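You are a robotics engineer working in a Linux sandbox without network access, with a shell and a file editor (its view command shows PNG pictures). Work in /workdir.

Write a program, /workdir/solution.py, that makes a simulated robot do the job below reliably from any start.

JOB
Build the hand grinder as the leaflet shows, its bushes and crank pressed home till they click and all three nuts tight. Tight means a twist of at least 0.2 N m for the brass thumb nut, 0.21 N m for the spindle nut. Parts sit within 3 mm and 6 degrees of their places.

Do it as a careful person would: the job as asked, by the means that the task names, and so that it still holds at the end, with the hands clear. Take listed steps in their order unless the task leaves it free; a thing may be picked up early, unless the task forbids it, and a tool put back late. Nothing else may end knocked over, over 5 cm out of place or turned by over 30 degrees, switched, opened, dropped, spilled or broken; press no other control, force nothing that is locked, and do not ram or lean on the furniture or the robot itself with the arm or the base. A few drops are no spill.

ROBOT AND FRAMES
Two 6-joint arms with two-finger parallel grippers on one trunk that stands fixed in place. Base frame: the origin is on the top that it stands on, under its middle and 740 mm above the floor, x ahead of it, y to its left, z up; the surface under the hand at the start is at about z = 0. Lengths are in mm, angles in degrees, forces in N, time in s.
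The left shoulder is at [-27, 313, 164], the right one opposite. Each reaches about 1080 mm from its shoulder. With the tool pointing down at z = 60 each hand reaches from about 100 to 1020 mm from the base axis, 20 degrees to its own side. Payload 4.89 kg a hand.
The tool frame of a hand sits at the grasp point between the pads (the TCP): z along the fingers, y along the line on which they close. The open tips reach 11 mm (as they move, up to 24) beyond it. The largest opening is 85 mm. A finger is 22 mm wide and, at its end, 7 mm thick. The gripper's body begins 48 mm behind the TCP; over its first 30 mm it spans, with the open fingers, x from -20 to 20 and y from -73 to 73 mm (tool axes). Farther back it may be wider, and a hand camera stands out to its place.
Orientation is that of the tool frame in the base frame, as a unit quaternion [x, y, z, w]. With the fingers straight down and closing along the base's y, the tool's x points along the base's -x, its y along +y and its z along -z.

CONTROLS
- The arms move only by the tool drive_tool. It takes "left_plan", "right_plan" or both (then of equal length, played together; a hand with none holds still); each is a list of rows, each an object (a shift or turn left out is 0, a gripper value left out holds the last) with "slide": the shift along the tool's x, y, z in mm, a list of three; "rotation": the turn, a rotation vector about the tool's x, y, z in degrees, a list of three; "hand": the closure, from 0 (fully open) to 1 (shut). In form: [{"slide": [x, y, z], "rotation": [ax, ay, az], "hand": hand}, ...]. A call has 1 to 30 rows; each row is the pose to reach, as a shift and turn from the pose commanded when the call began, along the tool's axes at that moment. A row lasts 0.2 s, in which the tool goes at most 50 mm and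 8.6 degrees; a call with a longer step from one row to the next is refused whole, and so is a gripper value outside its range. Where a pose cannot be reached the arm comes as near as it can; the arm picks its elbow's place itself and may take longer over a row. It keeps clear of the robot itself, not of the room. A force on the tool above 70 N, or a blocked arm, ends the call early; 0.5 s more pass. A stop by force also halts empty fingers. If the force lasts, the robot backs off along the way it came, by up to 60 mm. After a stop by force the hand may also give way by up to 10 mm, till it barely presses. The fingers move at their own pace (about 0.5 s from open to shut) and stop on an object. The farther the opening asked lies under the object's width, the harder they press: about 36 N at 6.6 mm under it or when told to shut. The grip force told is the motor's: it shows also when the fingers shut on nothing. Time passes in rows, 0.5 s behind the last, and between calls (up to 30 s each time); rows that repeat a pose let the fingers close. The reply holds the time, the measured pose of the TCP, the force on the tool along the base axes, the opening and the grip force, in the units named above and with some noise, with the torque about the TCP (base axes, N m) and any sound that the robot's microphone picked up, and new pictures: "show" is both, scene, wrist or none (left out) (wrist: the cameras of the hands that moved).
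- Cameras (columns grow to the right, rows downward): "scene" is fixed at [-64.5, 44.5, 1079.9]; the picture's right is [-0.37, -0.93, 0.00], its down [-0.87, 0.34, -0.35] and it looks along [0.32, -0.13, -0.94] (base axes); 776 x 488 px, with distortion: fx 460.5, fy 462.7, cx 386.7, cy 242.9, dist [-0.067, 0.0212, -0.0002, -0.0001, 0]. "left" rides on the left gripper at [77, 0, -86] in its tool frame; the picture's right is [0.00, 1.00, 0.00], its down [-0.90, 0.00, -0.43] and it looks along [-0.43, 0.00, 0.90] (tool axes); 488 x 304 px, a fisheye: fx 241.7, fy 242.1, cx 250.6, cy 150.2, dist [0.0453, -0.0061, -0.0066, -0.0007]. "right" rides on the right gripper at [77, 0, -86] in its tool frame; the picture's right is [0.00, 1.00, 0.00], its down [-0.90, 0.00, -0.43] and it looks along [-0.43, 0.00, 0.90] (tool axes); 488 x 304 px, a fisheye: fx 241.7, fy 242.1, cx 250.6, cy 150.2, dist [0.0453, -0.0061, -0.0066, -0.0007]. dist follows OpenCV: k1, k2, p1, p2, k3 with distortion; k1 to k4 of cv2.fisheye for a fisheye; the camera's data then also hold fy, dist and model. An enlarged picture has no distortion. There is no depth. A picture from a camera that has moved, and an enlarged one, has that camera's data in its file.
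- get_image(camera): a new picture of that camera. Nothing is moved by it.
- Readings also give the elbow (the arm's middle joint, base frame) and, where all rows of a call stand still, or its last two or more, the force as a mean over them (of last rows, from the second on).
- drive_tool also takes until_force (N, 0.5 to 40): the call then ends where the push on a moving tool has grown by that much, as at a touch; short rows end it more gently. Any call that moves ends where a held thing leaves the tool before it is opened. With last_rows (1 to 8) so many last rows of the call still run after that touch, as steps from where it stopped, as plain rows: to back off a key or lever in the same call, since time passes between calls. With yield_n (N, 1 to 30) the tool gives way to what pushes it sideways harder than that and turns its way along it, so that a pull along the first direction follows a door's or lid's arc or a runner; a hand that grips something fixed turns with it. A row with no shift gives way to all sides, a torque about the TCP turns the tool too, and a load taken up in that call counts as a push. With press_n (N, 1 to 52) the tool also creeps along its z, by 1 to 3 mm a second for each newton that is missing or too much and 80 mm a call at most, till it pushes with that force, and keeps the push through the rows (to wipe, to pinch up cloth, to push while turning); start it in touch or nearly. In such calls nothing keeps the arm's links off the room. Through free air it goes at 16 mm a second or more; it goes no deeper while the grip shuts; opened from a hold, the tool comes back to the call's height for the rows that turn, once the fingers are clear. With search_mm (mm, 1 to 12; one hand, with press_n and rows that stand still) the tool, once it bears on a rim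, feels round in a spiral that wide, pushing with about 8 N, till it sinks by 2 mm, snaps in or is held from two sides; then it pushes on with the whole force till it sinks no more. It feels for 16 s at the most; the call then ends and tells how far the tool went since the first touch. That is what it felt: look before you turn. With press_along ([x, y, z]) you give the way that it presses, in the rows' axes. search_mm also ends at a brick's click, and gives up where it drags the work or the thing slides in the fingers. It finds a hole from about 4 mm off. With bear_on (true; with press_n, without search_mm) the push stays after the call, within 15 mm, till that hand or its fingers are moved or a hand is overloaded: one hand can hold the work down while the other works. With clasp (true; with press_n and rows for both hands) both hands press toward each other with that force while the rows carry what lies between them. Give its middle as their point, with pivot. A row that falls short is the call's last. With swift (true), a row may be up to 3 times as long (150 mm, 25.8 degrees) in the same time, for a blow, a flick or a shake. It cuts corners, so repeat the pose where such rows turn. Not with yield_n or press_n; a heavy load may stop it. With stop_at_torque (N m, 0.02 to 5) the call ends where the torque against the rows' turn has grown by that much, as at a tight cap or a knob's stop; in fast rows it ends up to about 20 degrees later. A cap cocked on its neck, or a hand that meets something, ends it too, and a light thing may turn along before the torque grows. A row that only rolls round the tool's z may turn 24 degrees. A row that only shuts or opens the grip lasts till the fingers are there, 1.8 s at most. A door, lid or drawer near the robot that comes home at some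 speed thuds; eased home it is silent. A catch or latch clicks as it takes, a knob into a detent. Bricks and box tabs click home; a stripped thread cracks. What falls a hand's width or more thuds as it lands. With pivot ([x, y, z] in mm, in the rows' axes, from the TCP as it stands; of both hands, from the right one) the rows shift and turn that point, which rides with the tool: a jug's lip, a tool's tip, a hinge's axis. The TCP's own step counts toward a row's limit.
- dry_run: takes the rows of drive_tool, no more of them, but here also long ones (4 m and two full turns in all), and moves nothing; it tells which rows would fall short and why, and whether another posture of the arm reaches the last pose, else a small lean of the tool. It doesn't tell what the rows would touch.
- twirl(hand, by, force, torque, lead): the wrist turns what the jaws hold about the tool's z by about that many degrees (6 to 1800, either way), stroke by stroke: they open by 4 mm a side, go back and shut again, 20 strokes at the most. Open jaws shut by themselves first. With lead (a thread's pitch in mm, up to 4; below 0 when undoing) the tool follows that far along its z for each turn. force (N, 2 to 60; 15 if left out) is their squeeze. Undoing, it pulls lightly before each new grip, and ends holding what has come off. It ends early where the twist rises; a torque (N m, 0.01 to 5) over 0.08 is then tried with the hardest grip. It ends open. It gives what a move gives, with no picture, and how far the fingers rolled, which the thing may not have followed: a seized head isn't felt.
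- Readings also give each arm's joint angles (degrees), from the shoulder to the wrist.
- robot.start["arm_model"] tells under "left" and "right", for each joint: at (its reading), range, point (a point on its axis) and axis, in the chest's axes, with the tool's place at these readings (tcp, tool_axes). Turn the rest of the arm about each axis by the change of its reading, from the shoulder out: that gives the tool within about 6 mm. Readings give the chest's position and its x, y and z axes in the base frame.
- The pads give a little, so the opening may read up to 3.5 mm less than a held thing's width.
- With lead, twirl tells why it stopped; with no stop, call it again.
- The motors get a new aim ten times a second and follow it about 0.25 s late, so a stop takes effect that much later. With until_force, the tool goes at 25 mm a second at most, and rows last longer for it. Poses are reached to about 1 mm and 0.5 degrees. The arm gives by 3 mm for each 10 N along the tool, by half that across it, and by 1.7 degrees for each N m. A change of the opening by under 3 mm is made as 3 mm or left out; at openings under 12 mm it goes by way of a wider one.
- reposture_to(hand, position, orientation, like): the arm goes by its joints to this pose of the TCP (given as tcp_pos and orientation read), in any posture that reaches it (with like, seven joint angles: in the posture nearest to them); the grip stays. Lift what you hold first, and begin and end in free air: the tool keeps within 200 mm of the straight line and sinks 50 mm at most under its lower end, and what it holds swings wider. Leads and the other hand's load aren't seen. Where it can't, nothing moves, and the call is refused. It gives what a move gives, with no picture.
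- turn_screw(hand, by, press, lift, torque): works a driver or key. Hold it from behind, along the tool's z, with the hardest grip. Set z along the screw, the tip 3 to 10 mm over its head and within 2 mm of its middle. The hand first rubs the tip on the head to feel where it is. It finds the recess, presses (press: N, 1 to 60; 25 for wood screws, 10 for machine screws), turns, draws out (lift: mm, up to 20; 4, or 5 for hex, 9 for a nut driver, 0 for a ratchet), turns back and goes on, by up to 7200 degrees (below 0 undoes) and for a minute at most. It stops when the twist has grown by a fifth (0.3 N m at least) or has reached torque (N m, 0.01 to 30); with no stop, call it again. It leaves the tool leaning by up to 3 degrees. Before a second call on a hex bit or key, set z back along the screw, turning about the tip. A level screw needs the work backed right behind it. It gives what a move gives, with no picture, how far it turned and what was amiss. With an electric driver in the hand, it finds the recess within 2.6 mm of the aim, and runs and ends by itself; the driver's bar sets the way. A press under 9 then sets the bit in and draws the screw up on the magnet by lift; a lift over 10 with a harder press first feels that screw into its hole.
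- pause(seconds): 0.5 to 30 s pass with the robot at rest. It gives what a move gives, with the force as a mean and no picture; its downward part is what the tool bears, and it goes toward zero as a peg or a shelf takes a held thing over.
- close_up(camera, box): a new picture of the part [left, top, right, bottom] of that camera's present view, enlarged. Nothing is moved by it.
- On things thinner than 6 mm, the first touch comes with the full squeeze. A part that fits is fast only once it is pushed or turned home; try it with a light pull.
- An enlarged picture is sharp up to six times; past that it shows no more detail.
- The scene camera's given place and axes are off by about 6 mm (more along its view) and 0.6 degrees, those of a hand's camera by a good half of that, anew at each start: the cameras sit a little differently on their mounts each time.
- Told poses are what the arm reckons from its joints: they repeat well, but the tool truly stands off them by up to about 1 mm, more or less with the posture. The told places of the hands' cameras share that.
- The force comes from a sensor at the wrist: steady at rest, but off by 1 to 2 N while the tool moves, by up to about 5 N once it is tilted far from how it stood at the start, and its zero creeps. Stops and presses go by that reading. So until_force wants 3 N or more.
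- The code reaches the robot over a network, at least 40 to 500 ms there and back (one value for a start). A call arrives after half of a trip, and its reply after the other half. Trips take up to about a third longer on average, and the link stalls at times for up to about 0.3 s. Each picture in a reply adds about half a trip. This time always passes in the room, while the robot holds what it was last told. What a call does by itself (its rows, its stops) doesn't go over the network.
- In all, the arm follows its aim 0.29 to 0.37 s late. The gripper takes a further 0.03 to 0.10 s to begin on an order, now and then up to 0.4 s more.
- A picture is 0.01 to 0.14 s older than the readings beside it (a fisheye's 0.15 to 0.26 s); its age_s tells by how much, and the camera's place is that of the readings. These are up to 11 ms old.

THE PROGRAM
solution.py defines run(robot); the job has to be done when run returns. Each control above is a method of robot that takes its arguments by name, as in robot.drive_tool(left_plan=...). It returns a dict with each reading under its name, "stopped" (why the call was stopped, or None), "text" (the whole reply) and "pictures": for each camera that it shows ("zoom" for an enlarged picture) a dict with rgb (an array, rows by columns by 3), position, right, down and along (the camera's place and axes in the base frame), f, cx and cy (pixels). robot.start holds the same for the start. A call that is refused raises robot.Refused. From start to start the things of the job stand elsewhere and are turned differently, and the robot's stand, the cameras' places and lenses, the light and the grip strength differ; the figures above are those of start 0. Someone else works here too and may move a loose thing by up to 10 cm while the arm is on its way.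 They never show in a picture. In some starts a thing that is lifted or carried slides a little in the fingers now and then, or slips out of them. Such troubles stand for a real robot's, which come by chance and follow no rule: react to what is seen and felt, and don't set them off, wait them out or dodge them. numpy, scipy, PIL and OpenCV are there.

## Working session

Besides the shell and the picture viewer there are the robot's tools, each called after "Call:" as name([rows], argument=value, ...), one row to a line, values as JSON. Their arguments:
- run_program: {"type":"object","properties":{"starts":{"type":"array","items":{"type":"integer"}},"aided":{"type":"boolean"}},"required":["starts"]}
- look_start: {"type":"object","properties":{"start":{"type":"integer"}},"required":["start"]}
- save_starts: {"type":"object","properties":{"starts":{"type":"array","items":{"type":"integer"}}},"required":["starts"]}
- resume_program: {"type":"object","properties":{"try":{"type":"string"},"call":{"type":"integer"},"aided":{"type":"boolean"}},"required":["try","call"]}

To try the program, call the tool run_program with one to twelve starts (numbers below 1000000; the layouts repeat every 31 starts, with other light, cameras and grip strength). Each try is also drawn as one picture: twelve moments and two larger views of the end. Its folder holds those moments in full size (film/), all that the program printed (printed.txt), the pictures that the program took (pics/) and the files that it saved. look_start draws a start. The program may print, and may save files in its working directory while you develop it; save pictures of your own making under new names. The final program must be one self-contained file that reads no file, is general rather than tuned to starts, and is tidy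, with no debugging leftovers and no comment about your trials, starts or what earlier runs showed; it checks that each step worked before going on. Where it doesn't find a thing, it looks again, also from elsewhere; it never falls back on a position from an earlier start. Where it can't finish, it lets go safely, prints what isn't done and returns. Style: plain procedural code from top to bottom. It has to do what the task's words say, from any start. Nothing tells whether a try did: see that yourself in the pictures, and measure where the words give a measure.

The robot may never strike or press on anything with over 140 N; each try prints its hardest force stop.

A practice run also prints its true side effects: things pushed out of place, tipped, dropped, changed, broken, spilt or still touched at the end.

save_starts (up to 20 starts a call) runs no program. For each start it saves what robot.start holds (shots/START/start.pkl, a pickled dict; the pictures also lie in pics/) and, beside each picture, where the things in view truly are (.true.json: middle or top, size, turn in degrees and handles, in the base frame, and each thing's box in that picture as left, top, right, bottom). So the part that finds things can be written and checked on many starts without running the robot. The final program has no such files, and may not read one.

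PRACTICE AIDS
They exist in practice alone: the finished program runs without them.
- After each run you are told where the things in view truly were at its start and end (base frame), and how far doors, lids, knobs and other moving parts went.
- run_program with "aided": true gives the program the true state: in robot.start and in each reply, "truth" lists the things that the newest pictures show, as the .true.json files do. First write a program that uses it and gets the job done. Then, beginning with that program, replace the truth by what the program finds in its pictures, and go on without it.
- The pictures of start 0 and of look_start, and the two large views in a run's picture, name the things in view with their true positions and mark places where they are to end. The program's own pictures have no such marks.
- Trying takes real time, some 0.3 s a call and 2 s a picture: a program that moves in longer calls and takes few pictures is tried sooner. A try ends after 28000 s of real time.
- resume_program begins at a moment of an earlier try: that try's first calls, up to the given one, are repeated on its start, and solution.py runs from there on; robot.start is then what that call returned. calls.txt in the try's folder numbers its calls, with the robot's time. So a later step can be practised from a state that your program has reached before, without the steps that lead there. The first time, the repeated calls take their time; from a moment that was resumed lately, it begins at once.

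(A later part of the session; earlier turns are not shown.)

View /workdir/tmp/a.png

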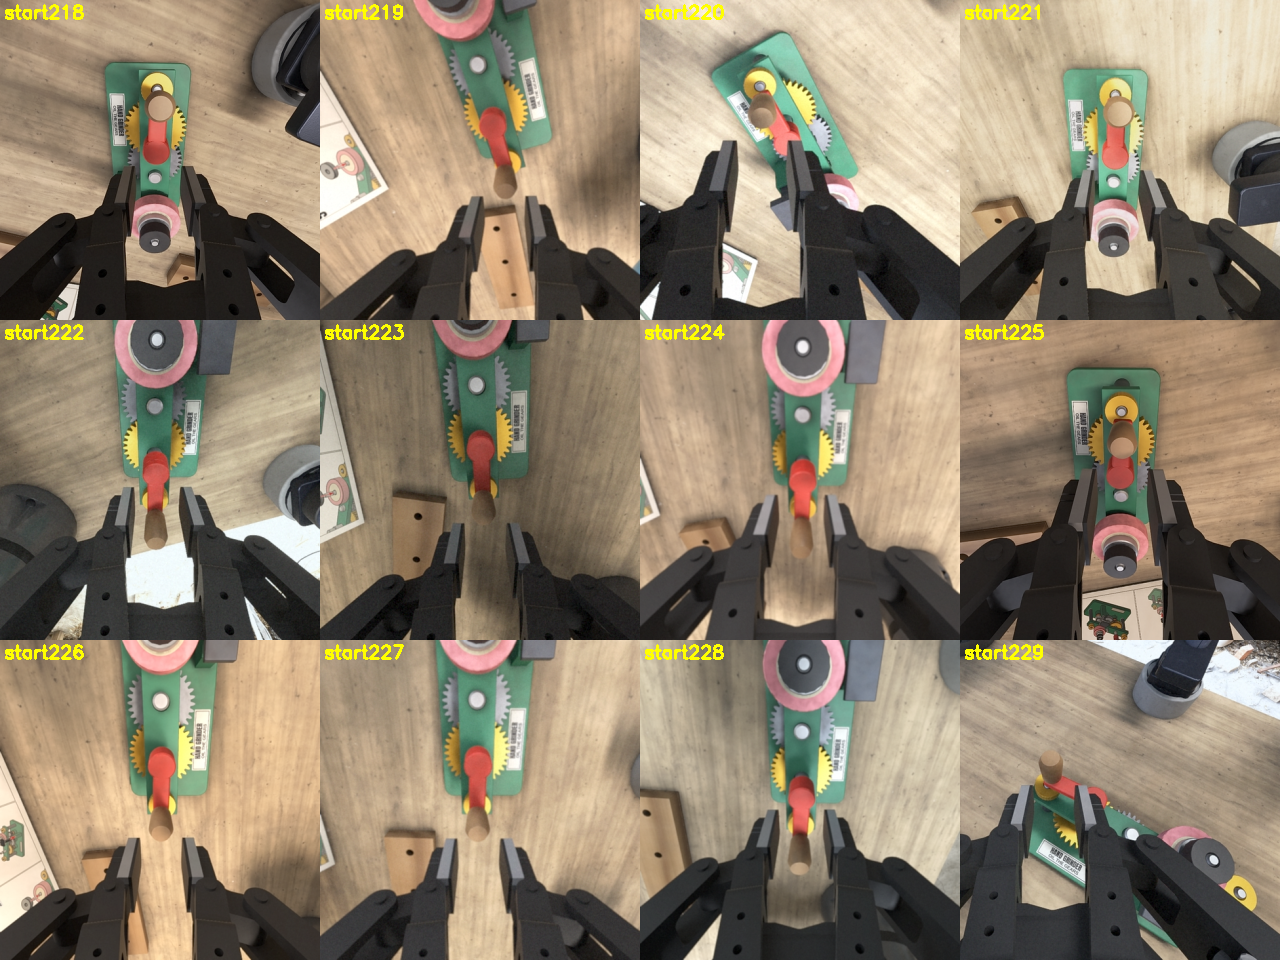

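```bash
cd /workdir; cat > dev/ends2.py <<'E'
import sys,cv2,numpy as np,glob
ims=[]
for r in sys.argv[1:]:
    f=sorted(glob.glob(f'/workdir/runs/{r}/film/*.png'))[-1]
    im=cv2.imread(f); h=cv2.cvtColor(cv2.GaussianBlur(im,(0,0),1),cv2.COLOR_BGR2HSV)
    g=((h[...,0]>60)&(h[...,0]<90)&(h[...,1]>110)&(h[...,2]>25)).astype(np.float32)
    y,x=np.unravel_index(cv2.GaussianBlur(g,(0,0),14).argmax(),g.shape)
    c=cv2.copyMakeBorder(im,70,70,70,70,0)[y:y+140,x:x+140]
    c=cv2.resize((255*(c/255.)**0.65).astype(np.uint8),(420,420),interpolation=cv2.INTER_CUBIC)
    cv2.putText(c,r[-8:],(4,18),0,0.6,(0,255,255),2); ims.append(c)
while len(ims)%4: ims.append(ims[0]*0)
cv2.imwrite('/workdir/tmp/a.png',np.vstack([np.hstack(ims[i:i+4]) for i in range(0,len(ims),4)]))
E
python dev/ends2.py $(cd runs; ls -d 064_*)
```

```text
(no output)
```

View /workdir/tmp/a.png

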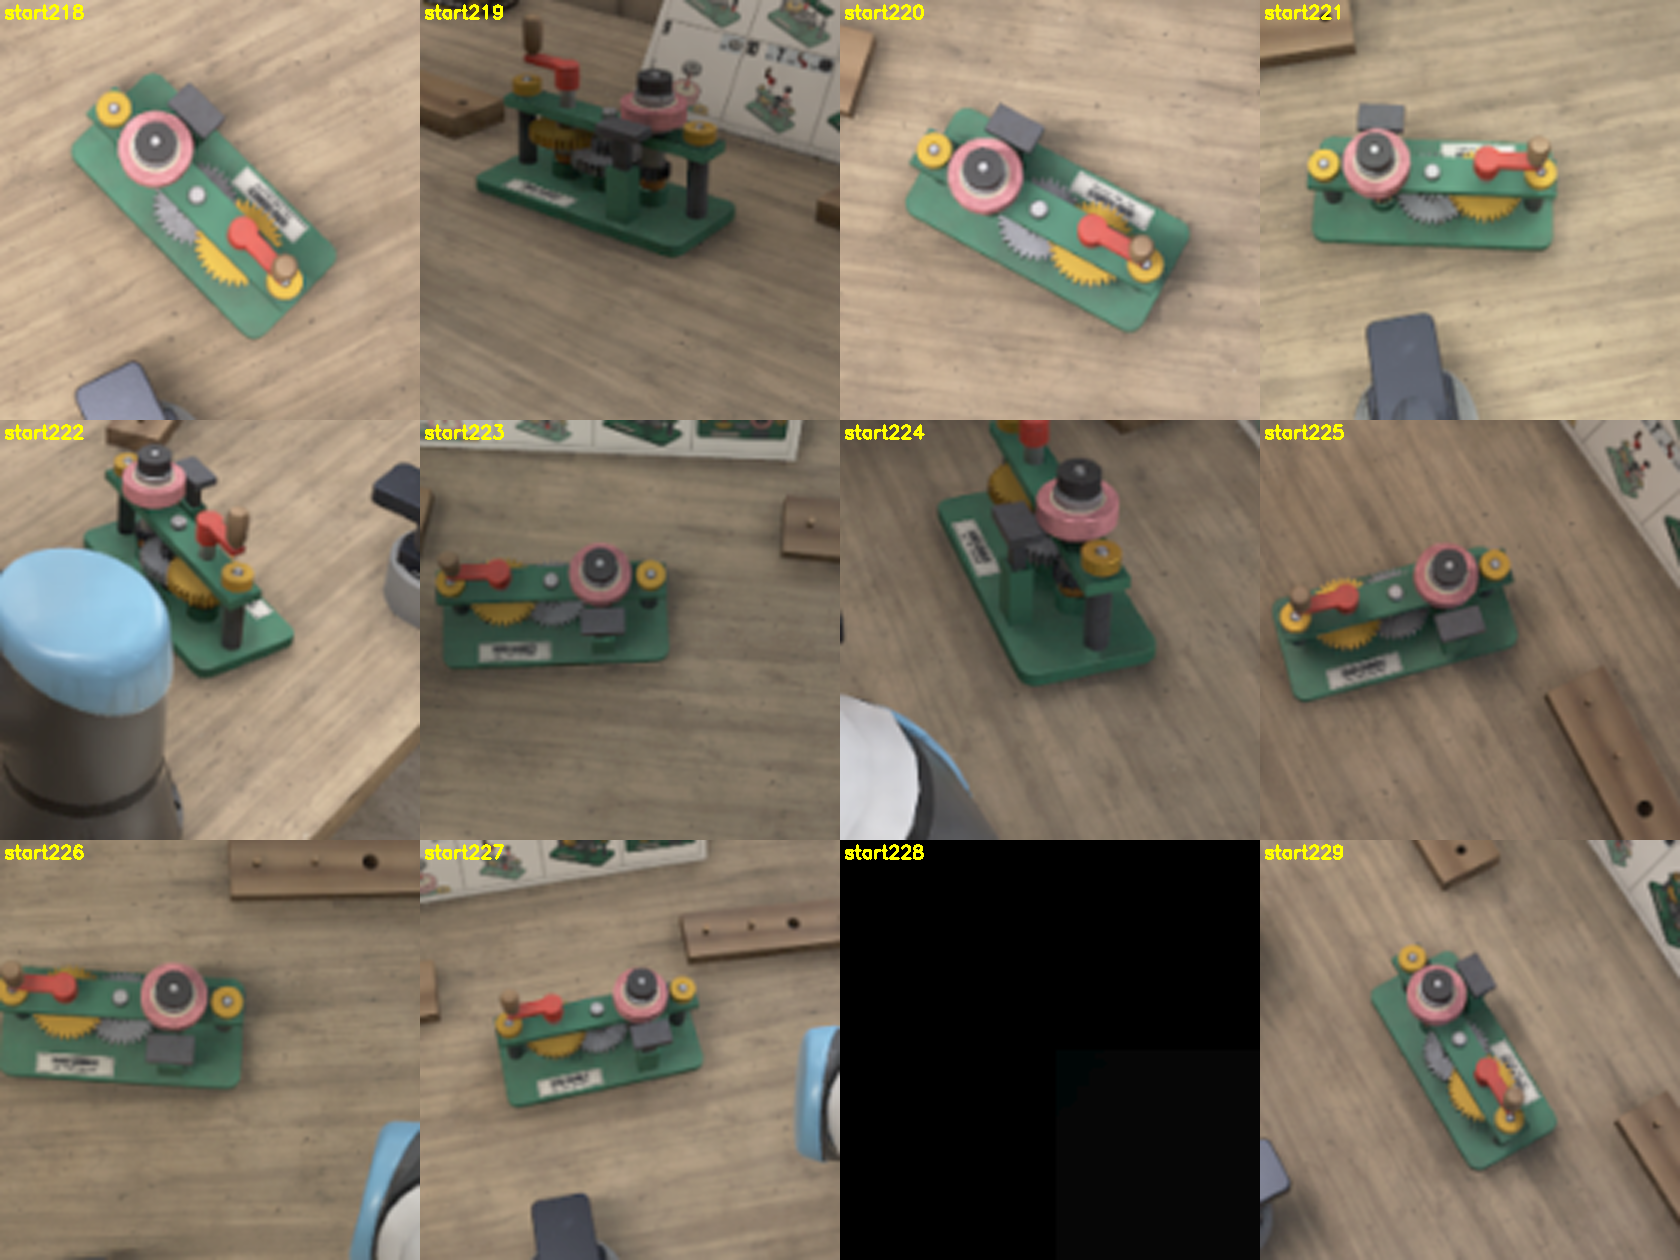

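```bash
cd /workdir; cat src/*.py | cmp - solution.py && echo same; python3 -m py_compile solution.py && echo ok; wc -l solution.py; grep -nE "open\(|pickle|truth|imwrite|import " solution.py
```

```text
same
ok
2437 solution.py
5:from functools import lru_cache, partial
6:from itertools import islice, product
8:import cv2
9:import numpy as np
10:from scipy.ndimage import maximum_filter1d
11:from scipy.optimize import least_squares
12:from scipy.signal import find_peaks
13:from scipy.spatial.distance import cdist
14:from scipy.spatial.transform import Rotation
```

Call:
run_program(starts=[217,230,231,232,233,234,235,236,272,273,276,277])

```text
start 217: the program ran to its end; ended at 2309 s after 948 calls; force stops 0; side effects: none; picture: runs/065_start217/film.png
truly, at the start (base frame, mm): grinder bed middle [183.0, -56.0, 49.0], turned -39.0 degrees; drive gear middle [492.0, 325.0, 46.0], turned -107.0 degrees; double gear middle [424.0, 228.0, 31.0], turned 98.0 degrees; pinion spindle middle [138.0, 141.0, 56.0], turned -151.0 degrees; spacer pillar middle [369.0, -212.0, 50.0], turned -95.0 degrees; spacer pillar middle [364.0, -267.0, 50.0], turned -95.0 degrees; bridge bar middle [401.0, -52.0, 5.0], turned -83.0 degrees; steel flange middle [95.0, -240.0, 4.0], turned 23.0 degrees; small grindstone middle [201.0, -385.0, 8.0], turned 163.0 degrees; steel flange middle [166.0, -491.0, 4.0], turned 168.0 degrees; tool rest middle [573.0, -434.0, 42.0], turned -68.0 degrees; bronze bush middle [193.0, 125.0, 11.0], turned -21.0 degrees; bronze bush middle [232.0, 198.0, 11.0], turned 125.0 degrees; bronze bush middle [215.0, 286.0, 11.0], turned -158.0 degrees; brass thumb nut middle [250.0, -217.0, 7.0], turned -86.0 degrees; brass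 thumb nut middle [439.0, -410.0, 7.0], turned 80.0 degrees
truly, at the end (base frame, mm): grinder bed middle [183.0, -57.0, 49.0], turned -38.0 degrees; drive gear middle [152.0, -21.0, 66.0], turned 56.0 degrees; double gear middle [189.0, -49.0, 54.0], turned 32.0 degrees; pinion spindle middle [225.0, -78.0, 76.0], turned -176.0 degrees; spacer pillar middle [261.0, -107.0, 43.0], turned -166.0 degrees; spacer pillar middle [117.0, 8.0, 43.0], turned -74.0 degrees; bridge bar middle [189.0, -50.0, 76.0], turned -38.0 degrees; steel flange middle [225.0, -78.0, 87.0], turned 45.0 degrees; small grindstone middle [225.0, -78.0, 99.0], turned -100.0 degrees; steel flange middle [225.0, -78.0, 111.0], turned -126.0 degrees; tool rest middle [198.0, -113.0, 57.0], turned -38.0 degrees; bronze bush middle [225.0, -78.0, 27.0], turned 2.0 degrees; bronze bush middle [189.0, -50.0, 27.0], turned 102.0 degrees; bronze bush middle [152.0, -21.0, 27.0], turned -135.0 degrees; brass thumb nut middle [261.0, -106.0, 88.0], turned -111.0 degrees; brass thumb nut middle [116.0, 7.0, 88.0], turned 116.0 degrees
The bush has slipped out of the fingers.
The bush isn't in its place yet.
The pillar has slipped out of the fingers.
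The pillar isn't in its place yet.
The flange has slipped out of the fingers.
The flange isn't in its place yet.
The crank isn't in its place yet.
The crank isn't in its place yet.
The grinder is built.

start 230: the program ran to its end; ended at 1054 s after 488 calls; force stops 0; side effects: none; picture: runs/065_start230/film.png
truly, at the start (base frame, mm): grinder bed middle [193.0, -187.0, 49.0], turned -100.0 degrees; drive gear middle [200.0, 99.0, 46.0], turned 42.0 degrees; double gear middle [340.0, 412.0, 31.0], turned 138.0 degrees; pinion spindle middle [158.0, 177.0, 12.0], turned 56.0 degrees; spacer pillar middle [462.0, -226.0, 50.0], turned -98.0 degrees; spacer pillar middle [454.0, -280.0, 50.0], turned -98.0 degrees; bridge bar middle [395.0, 14.0, 5.0], turned 120.0 degrees; steel flange middle [301.0, -497.0, 4.0], turned -42.0 degrees; small grindstone middle [337.0, -394.0, 8.0], turned -67.0 degrees; steel flange middle [628.0, -415.0, 4.0], turned -71.0 degrees; tool rest middle [473.0, -508.0, 42.0], turned -18.0 degrees; bronze bush middle [233.0, 274.0, 11.0], turned -87.0 degrees; bronze bush middle [295.0, -60.0, 11.0], turned -77.0 degrees; bronze bush middle [435.0, 255.0, 11.0], turned 83.0 degrees; brass thumb nut middle [440.0, -162.0, 7.0], turned -136.0 degrees; brass thumb nut middle [352.0, -282.0, 7.0], turned 8.0 degrees
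truly, at the end (base frame, mm): grinder bed middle [222.0, -168.0, 49.0], turned -85.0 degrees; drive gear middle [226.0, -121.0, 66.0], turned 3.0 degrees; double gear middle [231.0, -167.0, 54.0], turned -2.0 degrees; pinion spindle middle [235.0, -213.0, 76.0], turned -91.0 degrees; spacer pillar middle [239.0, -258.0, 43.0], turned -62.0 degrees; spacer pillar middle [222.0, -76.0, 43.0], turned -49.0 degrees; bridge bar middle [231.0, -167.0, 76.0], turned 95.0 degrees; steel flange middle [301.0, -497.0, 4.0], turned -42.0 degrees; small grindstone middle [337.0, -394.0, 8.0], turned -67.0 degrees; steel flange middle [628.0, -415.0, 4.0], turned -71.0 degrees; tool rest middle [473.0, -508.0, 42.0], turned -18.0 degrees; bronze bush middle [235.0, -213.0, 27.0], turned -128.0 degrees; bronze bush middle [227.0, -121.0, 27.0], turned -42.0 degrees; bronze bush middle [231.0, -167.0, 27.0], turned 28.0 degrees; brass thumb nut middle [440.0, -162.0, 7.0], turned -136.0 degrees; brass thumb nut middle [239.0, -258.0, 89.0], turned -145.0 degrees
Stopped: row 1 steps farther than a row can; nothing moved. Not done: thumb nut, thumb nut, flange, stone, flange, spindle nut, tool rest, crank.

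start 231: the program ran to its end; ended at 2235 s after 1039 calls; force stops 0; side effects: none; picture: runs/065_start231/film.png
truly, at the start (base frame, mm): grinder bed middle [311.0, 24.0, 49.0], turned -90.0 degrees; drive gear middle [524.0, 393.0, 46.0], turned 121.0 degrees; double gear middle [249.0, 395.0, 34.0], turned -79.0 degrees; pinion spindle middle [309.0, 552.0, 56.0], turned -34.0 degrees; spacer pillar middle [413.0, -127.0, 50.0], turned -85.0 degrees; spacer pillar middle [418.0, -182.0, 50.0], turned -85.0 degrees; bridge bar middle [415.0, 65.0, 5.0], turned -92.0 degrees; steel flange middle [173.0, 0.0, 4.0], turned -162.0 degrees; small grindstone middle [251.0, -254.0, 8.0], turned -9.0 degrees; steel flange middle [520.0, -234.0, 4.0], turned 148.0 degrees; tool rest middle [172.0, -137.0, 42.0], turned 112.0 degrees; bronze bush middle [132.0, 268.0, 11.0], turned -90.0 degrees; bronze bush middle [210.0, 136.0, 11.0], turned 119.0 degrees; bronze bush middle [77.0, 204.0, 11.0], turned 56.0 degrees; brass thumb nut middle [469.0, -13.0, 7.0], turned 22.0 degrees; brass thumb nut middle [521.0, -326.0, 7.0], turned -124.0 degrees
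truly, at the end (base frame, mm): grinder bed middle [310.0, 24.0, 49.0], turned -90.0 degrees; drive gear middle [319.0, 69.0, 66.0], turned -42.0 degrees; double gear middle [320.0, 24.0, 54.0], turned 164.0 degrees; pinion spindle middle [319.0, -23.0, 76.0], turned 149.0 degrees; spacer pillar middle [320.0, -68.0, 43.0], turned -52.0 degrees; spacer pillar middle [320.0, 115.0, 43.0], turned -40.0 degrees; bridge bar middle [320.0, 23.0, 76.0], turned -90.0 degrees; steel flange middle [319.0, -23.0, 87.0], turned 105.0 degrees; small grindstone middle [319.0, -23.0, 99.0], turned -73.0 degrees; steel flange middle [319.0, -23.0, 111.0], turned 65.0 degrees; tool rest middle [276.0, -23.0, 57.0], turned 90.0 degrees; bronze bush middle [319.0, -22.0, 27.0], turned 120.0 degrees; brass thumb nut middle [319.0, -68.0, 88.0], turned -9.0 degrees; brass thumb nut middle [319.0, 116.0, 88.0], turned -94.0 degrees; spindle nut middle [319.0, -23.0, 122.0], turned -99.0 degrees; hand crank middle [320.0, 89.0, 126.0], turned -91.0 degrees
The bush has slipped out of the fingers.
The bush isn't in its place yet.
The flange has slipped out of the fingers.
The flange isn't in its place yet.
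The flange has slipped out of the fingers.
The flange isn't in its place yet.
The tool rest has slipped out of the fingers.
The tool rest isn't in its place yet.
The crank has slipped out of the fingers.
The crank isn't in its place yet.
The crank isn't in its place yet.
The grinder is built.

start 232: the program ran to its end; ended at 2201 s after 873 calls; force stops 0; side effects: none; picture: runs/065_start232/film.png
truly, at the start (base frame, mm): grinder bed middle [292.0, 139.0, 49.0], turned -87.0 degrees; drive gear middle [427.0, 567.0, 46.0], turned 169.0 degrees; double gear middle [304.0, 583.0, 34.0], turned -80.0 degrees; pinion spindle middle [184.0, 188.0, 56.0], turned 113.0 degrees; spacer pillar middle [441.0, -60.0, 50.0], turned -92.0 degrees; spacer pillar middle [439.0, -115.0, 50.0], turned -92.0 degrees; bridge bar middle [428.0, 92.0, 5.0], turned 117.0 degrees; steel flange middle [279.0, 339.0, 4.0], turned -101.0 degrees; small grindstone middle [182.0, 50.0, 8.0], turned -110.0 degrees; steel flange middle [24.0, 78.0, 4.0], turned 8.0 degrees; tool rest middle [303.0, -256.0, 42.0], turned 126.0 degrees; bronze bush middle [153.0, 287.0, 11.0], turned -94.0 degrees; bronze bush middle [446.0, 264.0, 11.0], turned 59.0 degrees; bronze bush middle [199.0, 361.0, 11.0], turned -77.0 degrees; brass thumb nut middle [150.0, 133.0, 7.0], turned 126.0 degrees; brass thumb nut middle [365.0, -296.0, 7.0], turned 15.0 degrees
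truly, at the end (base frame, mm): grinder bed middle [291.0, 139.0, 49.0], turned -87.0 degrees; drive gear middle [297.0, 186.0, 66.0], turned 36.0 degrees; double gear middle [301.0, 140.0, 54.0], turned 177.0 degrees; pinion spindle middle [303.0, 94.0, 76.0], turned 104.0 degrees; spacer pillar middle [306.0, 48.0, 43.0], turned -74.0 degrees; spacer pillar middle [295.0, 231.0, 43.0], turned -57.0 degrees; bridge bar middle [300.0, 139.0, 76.0], turned 93.0 degrees; steel flange middle [303.0, 94.0, 87.0], turned -174.0 degrees; small grindstone middle [303.0, 94.0, 99.0], turned 89.0 degrees; steel flange middle [303.0, 94.0, 111.0], turned -48.0 degrees; tool rest middle [260.0, 92.0, 57.0], turned 93.0 degrees; bronze bush middle [300.0, 140.0, 27.0], turned -105.0 degrees; bronze bush middle [303.0, 94.0, 27.0], turned 92.0 degrees; bronze bush middle [298.0, 186.0, 27.0], turned -88.0 degrees; brass thumb nut middle [306.0, 48.0, 88.0], turned 113.0 degrees; brass thumb nut middle [295.0, 232.0, 88.0], turned 33.0 degrees
The pinion isn't in its place yet.
The tool rest has slipped out of the fingers.
The tool rest isn't in its place yet.
The grinder is built.

start 233: the program ran to its end; ended at 2057 s after 859 calls; force stops 0; side effects: none; picture: runs/065_start233/film.png
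truly, at the start (base frame, mm): grinder bed middle [299.0, 35.0, 49.0], turned -102.0 degrees; drive gear middle [379.0, 495.0, 46.0], turned 83.0 degrees; double gear middle [575.0, 410.0, 34.0], turned -117.0 degrees; pinion spindle middle [337.0, 274.0, 56.0], turned -88.0 degrees; spacer pillar middle [447.0, -173.0, 50.0], turned -91.0 degrees; spacer pillar middle [446.0, -228.0, 50.0], turned -91.0 degrees; bridge bar middle [424.0, 74.0, 5.0], turned 98.0 degrees; steel flange middle [182.0, -183.0, 4.0], turned -49.0 degrees; small grindstone middle [272.0, -315.0, 8.0], turned -142.0 degrees; steel flange middle [171.0, 134.0, 4.0], turned -91.0 degrees; tool rest middle [300.0, -218.0, 42.0], turned -32.0 degrees; bronze bush middle [247.0, 319.0, 11.0], turned -161.0 degrees; bronze bush middle [89.0, 101.0, 11.0], turned -117.0 degrees; bronze bush middle [152.0, 278.0, 11.0], turned 119.0 degrees; brass thumb nut middle [252.0, 243.0, 7.0], turned -34.0 degrees; spindle nut middle [254.0, -122.0, 8.0], turned -13.0 degrees
truly, at the end (base frame, mm): grinder bed middle [298.0, 35.0, 49.0], turned -102.0 degrees; drive gear middle [316.0, 79.0, 66.0], turned 158.0 degrees; double gear middle [307.0, 33.0, 54.0], turned -151.0 degrees; pinion spindle middle [298.0, -12.0, 76.0], turned 59.0 degrees; spacer pillar middle [288.0, -57.0, 43.0], turned -101.0 degrees; spacer pillar middle [325.0, 123.0, 43.0], turned -58.0 degrees; bridge bar middle [307.0, 34.0, 76.0], turned 78.0 degrees; steel flange middle [298.0, -12.0, 111.0], turned -156.0 degrees; small grindstone middle [298.0, -12.0, 99.0], turned 81.0 degrees; steel flange middle [298.0, -12.0, 87.0], turned 87.0 degrees; tool rest middle [254.0, -3.0, 57.0], turned -102.0 degrees; bronze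 bush middle [307.0, 34.0, 27.0], turned 157.0 degrees; bronze bush middle [298.0, -11.0, 27.0], turned -98.0 degrees; bronze bush middle [316.0, 79.0, 27.0], turned 64.0 degrees; brass thumb nut middle [289.0, -56.0, 88.0], turned -89.0 degrees; brass thumb nut middle [325.0, 124.0, 88.0], turned -170.0 degrees
The crank has slipped out of the fingers.
The crank isn't in its place yet.
The crank isn't in its place yet.
The grinder is built.

start 234: the program ran to its end; ended at 2347 s after 902 calls; force stops 0; side effects: none; picture: runs/065_start234/film.png
truly, at the start (base frame, mm): grinder bed middle [304.0, -36.0, 49.0], turned -89.0 degrees; drive gear middle [320.0, 248.0, 46.0], turned -156.0 degrees; double gear middle [197.0, 154.0, 34.0], turned -101.0 degrees; pinion spindle middle [206.0, 335.0, 56.0], turned -75.0 degrees; spacer pillar middle [438.0, -252.0, 50.0], turned -92.0 degrees; spacer pillar middle [436.0, -307.0, 50.0], turned -92.0 degrees; bridge bar middle [420.0, -44.0, 5.0], turned -102.0 degrees; steel flange middle [572.0, -260.0, 4.0], turned 166.0 degrees; small grindstone middle [384.0, -553.0, 8.0], turned 54.0 degrees; steel flange middle [207.0, -156.0, 4.0], turned -173.0 degrees; tool rest middle [172.0, -315.0, 42.0], turned -133.0 degrees; bronze bush middle [207.0, 20.0, 11.0], turned 9.0 degrees; bronze bush middle [286.0, 384.0, 11.0], turned 156.0 degrees; bronze bush middle [108.0, 41.0, 11.0], turned 21.0 degrees; brass thumb nut middle [290.0, -238.0, 7.0], turned -146.0 degrees; brass thumb nut middle [272.0, -510.0, 7.0], turned -64.0 degrees
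truly, at the end (base frame, mm): grinder bed middle [304.0, -37.0, 49.0], turned -89.0 degrees; drive gear middle [312.0, 10.0, 66.0], turned 43.0 degrees; double gear middle [313.0, -37.0, 54.0], turned 52.0 degrees; pinion spindle middle [313.0, -82.0, 76.0], turned 150.0 degrees; spacer pillar middle [314.0, -129.0, 43.0], turned -46.0 degrees; spacer pillar middle [311.0, 55.0, 43.0], turned -46.0 degrees; bridge bar middle [313.0, -36.0, 76.0], turned -89.0 degrees; steel flange middle [313.0, -82.0, 111.0], turned 69.0 degrees; small grindstone middle [313.0, -82.0, 99.0], turned 61.0 degrees; steel flange middle [313.0, -82.0, 87.0], turned 105.0 degrees; tool rest middle [270.0, -84.0, 57.0], turned -89.0 degrees; bronze bush middle [314.0, -82.0, 27.0], turned -5.0 degrees; bronze bush middle [312.0, 10.0, 27.0], turned 90.0 degrees; brass thumb nut middle [315.0, -128.0, 88.0], turned -158.0 degrees; brass thumb nut middle [311.0, 56.0, 88.0], turned -7.0 degrees; spindle nut middle [313.0, -82.0, 122.0], turned 180.0 degrees
The stone has slipped out of the fingers.
The stone isn't in its place yet.
The grinder is built.

start 235: the program ran to its end; ended at 2184 s after 850 calls; force stops 0; side effects: none; picture: runs/065_start235/film.png
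truly, at the start (base frame, mm): grinder bed middle [271.0, -25.0, 49.0], turned -74.0 degrees; drive gear middle [250.0, 379.0, 46.0], turned 32.0 degrees; double gear middle [410.0, 22.0, 34.0], turned -3.0 degrees; pinion spindle middle [314.0, 137.0, 56.0], turned 7.0 degrees; spacer pillar middle [451.0, -247.0, 50.0], turned -93.0 degrees; spacer pillar middle [448.0, -302.0, 50.0], turned -93.0 degrees; bridge bar middle [97.0, -220.0, 5.0], turned 116.0 degrees; steel flange middle [553.0, -333.0, 4.0], turned -74.0 degrees; small grindstone middle [281.0, -223.0, 8.0], turned -128.0 degrees; steel flange middle [258.0, -395.0, 4.0], turned -78.0 degrees; tool rest middle [284.0, -467.0, 42.0], turned -14.0 degrees; bronze bush middle [206.0, -190.0, 11.0], turned -126.0 degrees; bronze bush middle [302.0, 279.0, 11.0], turned 107.0 degrees; bronze bush middle [121.0, 103.0, 11.0], turned 15.0 degrees; brass thumb nut middle [412.0, -139.0, 7.0], turned 15.0 degrees; brass thumb nut middle [385.0, -58.0, 7.0], turned -34.0 degrees
truly, at the end (base frame, mm): grinder bed middle [269.0, -25.0, 49.0], turned -74.0 degrees; drive gear middle [266.0, 22.0, 66.0], turned -154.0 degrees; double gear middle [278.0, -23.0, 54.0], turned -146.0 degrees; pinion spindle middle [290.0, -67.0, 76.0], turned 111.0 degrees; spacer pillar middle [303.0, -111.0, 43.0], turned -107.0 degrees; spacer pillar middle [253.0, 66.0, 43.0], turned -32.0 degrees; bridge bar middle [278.0, -23.0, 76.0], turned 106.0 degrees; steel flange middle [290.0, -67.0, 111.0], turned 93.0 degrees; small grindstone middle [290.0, -67.0, 99.0], turned 40.0 degrees; steel flange middle [290.0, -67.0, 87.0], turned -164.0 degrees; tool rest middle [248.0, -79.0, 57.0], turned 106.0 degrees;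 bronze bush middle [290.0, -67.0, 27.0], turned -96.0 degrees; bronze bush middle [266.0, 21.0, 27.0], turned 62.0 degrees; brass thumb nut middle [254.0, 66.0, 88.0], turned 13.0 degrees; brass thumb nut middle [303.0, -112.0, 88.0], turned -80.0 degrees; spindle nut middle [290.0, -67.0, 122.0], turned 122.0 degrees
The bush has slipped out of the fingers.
The bush isn't in its place yet.
The double gear has slipped out of the fingers.
The double gear isn't in its place yet.
The grinder is built.

start 236: the program ran to its end; ended at 2370 s after 892 calls; force stops 0; side effects: none; picture: runs/065_start236/film.png
truly, at the start (base frame, mm): grinder bed middle [190.0, 18.0, 49.0], turned -173.0 degrees; drive gear middle [528.0, 262.0, 46.0], turned 20.0 degrees; double gear middle [421.0, 53.0, 34.0], turned -36.0 degrees; pinion spindle middle [345.0, -68.0, 56.0], turned -52.0 degrees; spacer pillar middle [443.0, -232.0, 50.0], turned -90.0 degrees; spacer pillar middle [444.0, -287.0, 50.0], turned -90.0 degrees; bridge bar middle [197.0, -164.0, 5.0], turned 173.0 degrees; steel flange middle [282.0, -336.0, 4.0], turned -33.0 degrees; small grindstone middle [390.0, -562.0, 8.0], turned -121.0 degrees; steel flange middle [602.0, -417.0, 4.0], turned -53.0 degrees; tool rest middle [300.0, -258.0, 42.0], turned 72.0 degrees; bronze bush middle [169.0, -88.0, 11.0], turned 24.0 degrees; bronze bush middle [227.0, 187.0, 11.0], turned -41.0 degrees; bronze bush middle [280.0, 205.0, 11.0], turned 34.0 degrees; brass thumb nut middle [238.0, -467.0, 7.0], turned 79.0 degrees; brass thumb nut middle [463.0, -74.0, 7.0], turned 67.0 degrees
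truly, at the end (base frame, mm): grinder bed middle [190.0, 17.0, 49.0], turned -173.0 degrees; drive gear middle [237.0, 14.0, 66.0], turned -3.0 degrees; double gear middle [191.0, 8.0, 54.0], turned 10.0 degrees; pinion spindle middle [145.0, 3.0, 76.0], turned -79.0 degrees; spacer pillar middle [99.0, -3.0, 43.0], turned -143.0 degrees; spacer pillar middle [282.0, 20.0, 43.0], turned -53.0 degrees; bridge bar middle [191.0, 8.0, 76.0], turned -173.0 degrees; steel flange middle [145.0, 2.0, 87.0], turned -109.0 degrees; small grindstone middle [145.0, 2.0, 99.0], turned 164.0 degrees; steel flange middle [145.0, 2.0, 111.0], turned -109.0 degrees; tool rest middle [140.0, 46.0, 57.0], turned -173.0 degrees; bronze bush middle [145.0, 2.0, 27.0], turned 16.0 degrees; bronze bush middle [191.0, 8.0, 27.0], turned -94.0 degrees; bronze bush middle [237.0, 14.0, 27.0], turned -4.0 degrees; brass thumb nut middle [282.0, 20.0, 88.0], turned 84.0 degrees; brass thumb nut middle [100.0, -3.0, 88.0], turned 28.0 degrees
The pinion has slipped out of the fingers.
The pinion isn't in its place yet.
The pinion isn't in its place yet.
The double gear isn't in its place yet.
The double gear isn't in its place yet.
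The thumb nut isn't in its place yet.
The grinder is built.

start 272: the program ran to its end; ended at 2411 s after 1115 calls; force stops 0; side effects: none; picture: runs/065_start272/film.png
truly, at the start (base frame, mm): grinder bed middle [282.0, 293.0, 49.0], turned -89.0 degrees; drive gear middle [555.0, 456.0, 46.0], turned 75.0 degrees; double gear middle [298.0, 571.0, 34.0], turned -175.0 degrees; pinion spindle middle [189.0, 495.0, 56.0], turned -38.0 degrees; spacer pillar middle [457.0, -45.0, 50.0], turned -96.0 degrees; spacer pillar middle [451.0, -100.0, 50.0], turned -96.0 degrees; bridge bar middle [414.0, 117.0, 5.0], turned 118.0 degrees; steel flange middle [337.0, -229.0, 4.0], turned -105.0 degrees; small grindstone middle [250.0, -76.0, 8.0], turned 67.0 degrees; steel flange middle [613.0, -142.0, 4.0], turned 37.0 degrees; tool rest middle [124.0, -3.0, 42.0], turned -98.0 degrees; bronze bush middle [160.0, 175.0, 11.0], turned -64.0 degrees; bronze bush middle [98.0, 136.0, 11.0], turned 84.0 degrees; bronze bush middle [446.0, 263.0, 11.0], turned -66.0 degrees; brass thumb nut middle [368.0, -161.0, 7.0], turned -99.0 degrees; brass thumb nut middle [270.0, -169.0, 7.0], turned -34.0 degrees
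truly, at the end (base frame, mm): grinder bed middle [265.0, 285.0, 49.0], turned -100.0 degrees; drive gear middle [282.0, 329.0, 66.0], turned -22.0 degrees; double gear middle [274.0, 283.0, 54.0], turned -172.0 degrees; pinion spindle middle [266.0, 238.0, 76.0], turned 9.0 degrees; spacer pillar middle [290.0, 374.0, 43.0], turned -34.0 degrees; spacer pillar middle [258.0, 193.0, 43.0], turned -62.0 degrees; bridge bar middle [274.0, 283.0, 76.0], turned -100.0 degrees; small grindstone middle [266.0, 238.0, 99.0], turned -38.0 degrees; steel flange middle [266.0, 238.0, 111.0], turned -96.0 degrees; tool rest middle [223.0, 246.0, 57.0], turned -100.0 degrees; bronze bush middle [266.0, 238.0, 27.0], turned -48.0 degrees; bronze bush middle [274.0, 284.0, 27.0], turned -107.0 degrees; brass thumb nut middle [290.0, 374.0, 88.0], turned -91.0 degrees; brass thumb nut middle [258.0, 193.0, 88.0], turned -29.0 degrees; spindle nut middle [266.0, 238.0, 122.0], turned 47.0 degrees; hand crank middle [286.0, 348.0, 126.0], turned -101.0 degrees
The stone isn't in its place yet.
The grinder is built.

start 273: the program ran to its end; ended at 3379 s after 1311 calls; force stops 0; side effects: none; picture: runs/065_start273/film.png
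truly, at the start (base frame, mm): grinder bed middle [186.0, 0.0, 49.0], turned -90.0 degrees; drive gear middle [282.0, 290.0, 46.0], turned 16.0 degrees; double gear middle [-16.0, 203.0, 34.0], turned -132.0 degrees; pinion spindle middle [332.0, 120.0, 56.0], turned 170.0 degrees; spacer pillar middle [302.0, -216.0, 50.0], turned -119.0 degrees; spacer pillar middle [276.0, -265.0, 50.0], turned -119.0 degrees; bridge bar middle [355.0, -33.0, 5.0], turned -89.0 degrees; steel flange middle [397.0, -288.0, 4.0], turned -175.0 degrees; small grindstone middle [410.0, -417.0, 8.0], turned 135.0 degrees; steel flange middle [77.0, -84.0, 4.0], turned -82.0 degrees; tool rest middle [299.0, -41.0, 42.0], turned 147.0 degrees; bronze bush middle [54.0, 74.0, 11.0], turned 169.0 degrees; bronze bush middle [103.0, 145.0, 11.0], turned 115.0 degrees; bronze bush middle [173.0, 322.0, 11.0], turned 173.0 degrees; brass thumb nut middle [-3.0, -104.0, 7.0], turned -78.0 degrees; brass thumb nut middle [66.0, -208.0, 7.0], turned 30.0 degrees
truly, at the end (base frame, mm): grinder bed middle [185.0, 0.0, 49.0], turned -90.0 degrees; drive gear middle [194.0, 47.0, 66.0], turned -99.0 degrees; double gear middle [194.0, 0.0, 54.0], turned -70.0 degrees; pinion spindle middle [194.0, -46.0, 76.0], turned -8.0 degrees; spacer pillar middle [194.0, 92.0, 43.0], turned -59.0 degrees; spacer pillar middle [194.0, -92.0, 43.0], turned -89.0 degrees; bridge bar middle [194.0, 1.0, 76.0], turned 90.0 degrees; steel flange middle [194.0, -45.0, 111.0], turned 93.0 degrees; small grindstone middle [194.0, -45.0, 99.0], turned 87.0 degrees; steel flange middle [194.0, -45.0, 87.0], turned 145.0 degrees; tool rest middle [151.0, -46.0, 57.0], turned 90.0 degrees; bronze bush middle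 [194.0, -46.0, 27.0], turned 114.0 degrees; bronze bush middle [195.0, 46.0, 27.0], turned 156.0 degrees; brass thumb nut middle [194.0, -92.0, 88.0], turned -125.0 degrees; brass thumb nut middle [195.0, 92.0, 88.0], turned 26.0 degrees; spindle nut middle [194.0, -46.0, 122.0], turned -116.0 degrees
The bush isn't in its place yet.
The bridge isn't in its place yet.
The bridge isn't in its place yet.
The bridge isn't in its place yet.
The tool rest isn't in its place yet.
The tool rest isn't in its place yet.
The tool rest isn't in its place yet.
The grinder is built.

start 276: the program ran to its end; ended at 2139 s after 943 calls; force stops 0; side effects: none; picture: runs/065_start276/film.png
truly, at the start (base frame, mm): grinder bed middle [276.0, -48.0, 49.0], turned -84.0 degrees; drive gear middle [540.0, 319.0, 46.0], turned -162.0 degrees; double gear middle [160.0, 283.0, 34.0], turned -130.0 degrees; pinion spindle middle [116.0, 77.0, 56.0], turned 111.0 degrees; spacer pillar middle [413.0, -221.0, 50.0], turned -87.0 degrees; spacer pillar middle [416.0, -276.0, 50.0], turned -87.0 degrees; bridge bar middle [432.0, 13.0, 5.0], turned -95.0 degrees; steel flange middle [385.0, -140.0, 4.0], turned -103.0 degrees; small grindstone middle [588.0, -337.0, 8.0], turned 102.0 degrees; steel flange middle [267.0, -214.0, 4.0], turned 13.0 degrees; tool rest middle [478.0, -152.0, 42.0], turned 11.0 degrees; bronze bush middle [476.0, 241.0, 11.0], turned 94.0 degrees; bronze bush middle [221.0, 109.0, 11.0], turned -32.0 degrees; bronze bush middle [265.0, 164.0, 11.0], turned -118.0 degrees; brass thumb nut middle [153.0, -81.0, 7.0], turned -19.0 degrees; brass thumb nut middle [191.0, -418.0, 7.0], turned 142.0 degrees
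truly, at the end (base frame, mm): grinder bed middle [275.0, -48.0, 49.0], turned -84.0 degrees; drive gear middle [279.0, -1.0, 66.0], turned 86.0 degrees; double gear middle [284.0, -47.0, 54.0], turned -132.0 degrees; pinion spindle middle [289.0, -93.0, 76.0], turned -1.0 degrees; spacer pillar middle [294.0, -139.0, 43.0], turned -67.0 degrees; spacer pillar middle [274.0, 44.0, 43.0], turned -36.0 degrees; bridge bar middle [284.0, -47.0, 76.0], turned -84.0 degrees; steel flange middle [290.0, -93.0, 87.0], turned 155.0 degrees; small grindstone middle [289.0, -93.0, 99.0], turned 29.0 degrees; steel flange middle [289.0, -93.0, 111.0], turned -137.0 degrees; tool rest middle [245.0, -98.0, 57.0], turned -84.0 degrees; bronze bush middle [279.0, -2.0, 27.0], turned 39.0 degrees; bronze bush middle [289.0, -93.0, 27.0], turned -40.0 degrees; bronze bush middle [284.0, -47.0, 27.0], turned -139.0 degrees; brass thumb nut middle [294.0, -139.0, 88.0], turned -38.0 degrees; brass thumb nut middle [274.0, 44.0, 88.0], turned 151.0 degrees
The double gear isn't in its place yet.
The double gear has slipped out of the fingers.
The double gear isn't in its place yet.
The drive gear has slipped out of the fingers.
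The drive gear isn't in its place yet.
The grinder is built.

start 277: the program ran to its end; ended at 1581 s after 761 calls; force stops 0; side effects: none; picture: runs/065_start277/film.png
truly, at the start (base frame, mm): grinder bed middle [286.0, 0.0, 49.0], turned -90.0 degrees; drive gear middle [124.0, 160.0, 46.0], turned 14.0 degrees; double gear middle [470.0, 248.0, 31.0], turned -174.0 degrees; pinion spindle middle [288.0, 191.0, 56.0], turned 157.0 degrees; spacer pillar middle [446.0, -157.0, 50.0], turned -95.0 degrees; spacer pillar middle [441.0, -212.0, 50.0], turned -95.0 degrees; bridge bar middle [429.0, -2.0, 5.0], turned -104.0 degrees; steel flange middle [332.0, -233.0, 4.0], turned 15.0 degrees; small grindstone middle [321.0, -406.0, 8.0], turned -18.0 degrees; steel flange middle [162.0, -179.0, 4.0], turned 161.0 degrees; tool rest middle [302.0, -163.0, 42.0], turned 153.0 degrees; bronze bush middle [173.0, -91.0, 11.0], turned 63.0 degrees; bronze bush middle [201.0, 63.0, 11.0], turned -116.0 degrees; bronze bush middle [528.0, 298.0, 11.0], turned -171.0 degrees; brass thumb nut middle [154.0, -363.0, 7.0], turned -103.0 degrees; brass thumb nut middle [198.0, 1.0, 7.0], turned -71.0 degrees
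truly, at the end (base frame, mm): grinder bed middle [285.0, 0.0, 49.0], turned -90.0 degrees; drive gear middle [294.0, 46.0, 66.0], turned 30.0 degrees; double gear middle [294.0, 0.0, 54.0], turned 128.0 degrees; pinion spindle middle [294.0, -46.0, 76.0], turned 108.0 degrees; spacer pillar middle [294.0, -92.0, 43.0], turned -57.0 degrees; spacer pillar middle [294.0, 92.0, 43.0], turned -51.0 degrees; bridge bar middle [294.0, 0.0, 76.0], turned -90.0 degrees; steel flange middle [332.0, -233.0, 4.0], turned 15.0 degrees; small grindstone middle [321.0, -406.0, 8.0], turned -18.0 degrees; steel flange middle [162.0, -179.0, 4.0], turned 161.0 degrees; tool rest middle [288.0, -190.0, 9.0], turned 153.0 degrees; bronze bush middle [294.0, 0.0, 27.0], turned 61.0 degrees; bronze bush middle [294.0, -46.0, 27.0], turned -174.0 degrees; bronze bush middle [294.0, 46.0, 27.0], turned 94.0 degrees; brass thumb nut middle [154.0, -363.0, 7.0], turned -103.0 degrees; brass thumb nut middle [294.0, -92.0, 89.0], turned 82.0 degrees
The bush isn't in its place yet.
The pinion isn't in its place yet.
The double gear isn't in its place yet.
The drive gear isn't in its place yet.
Stopped: the thumb nut doesn't get tight. Not done: thumb nut, thumb nut, flange, stone, flange, spindle nut, tool rest, crank.
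```

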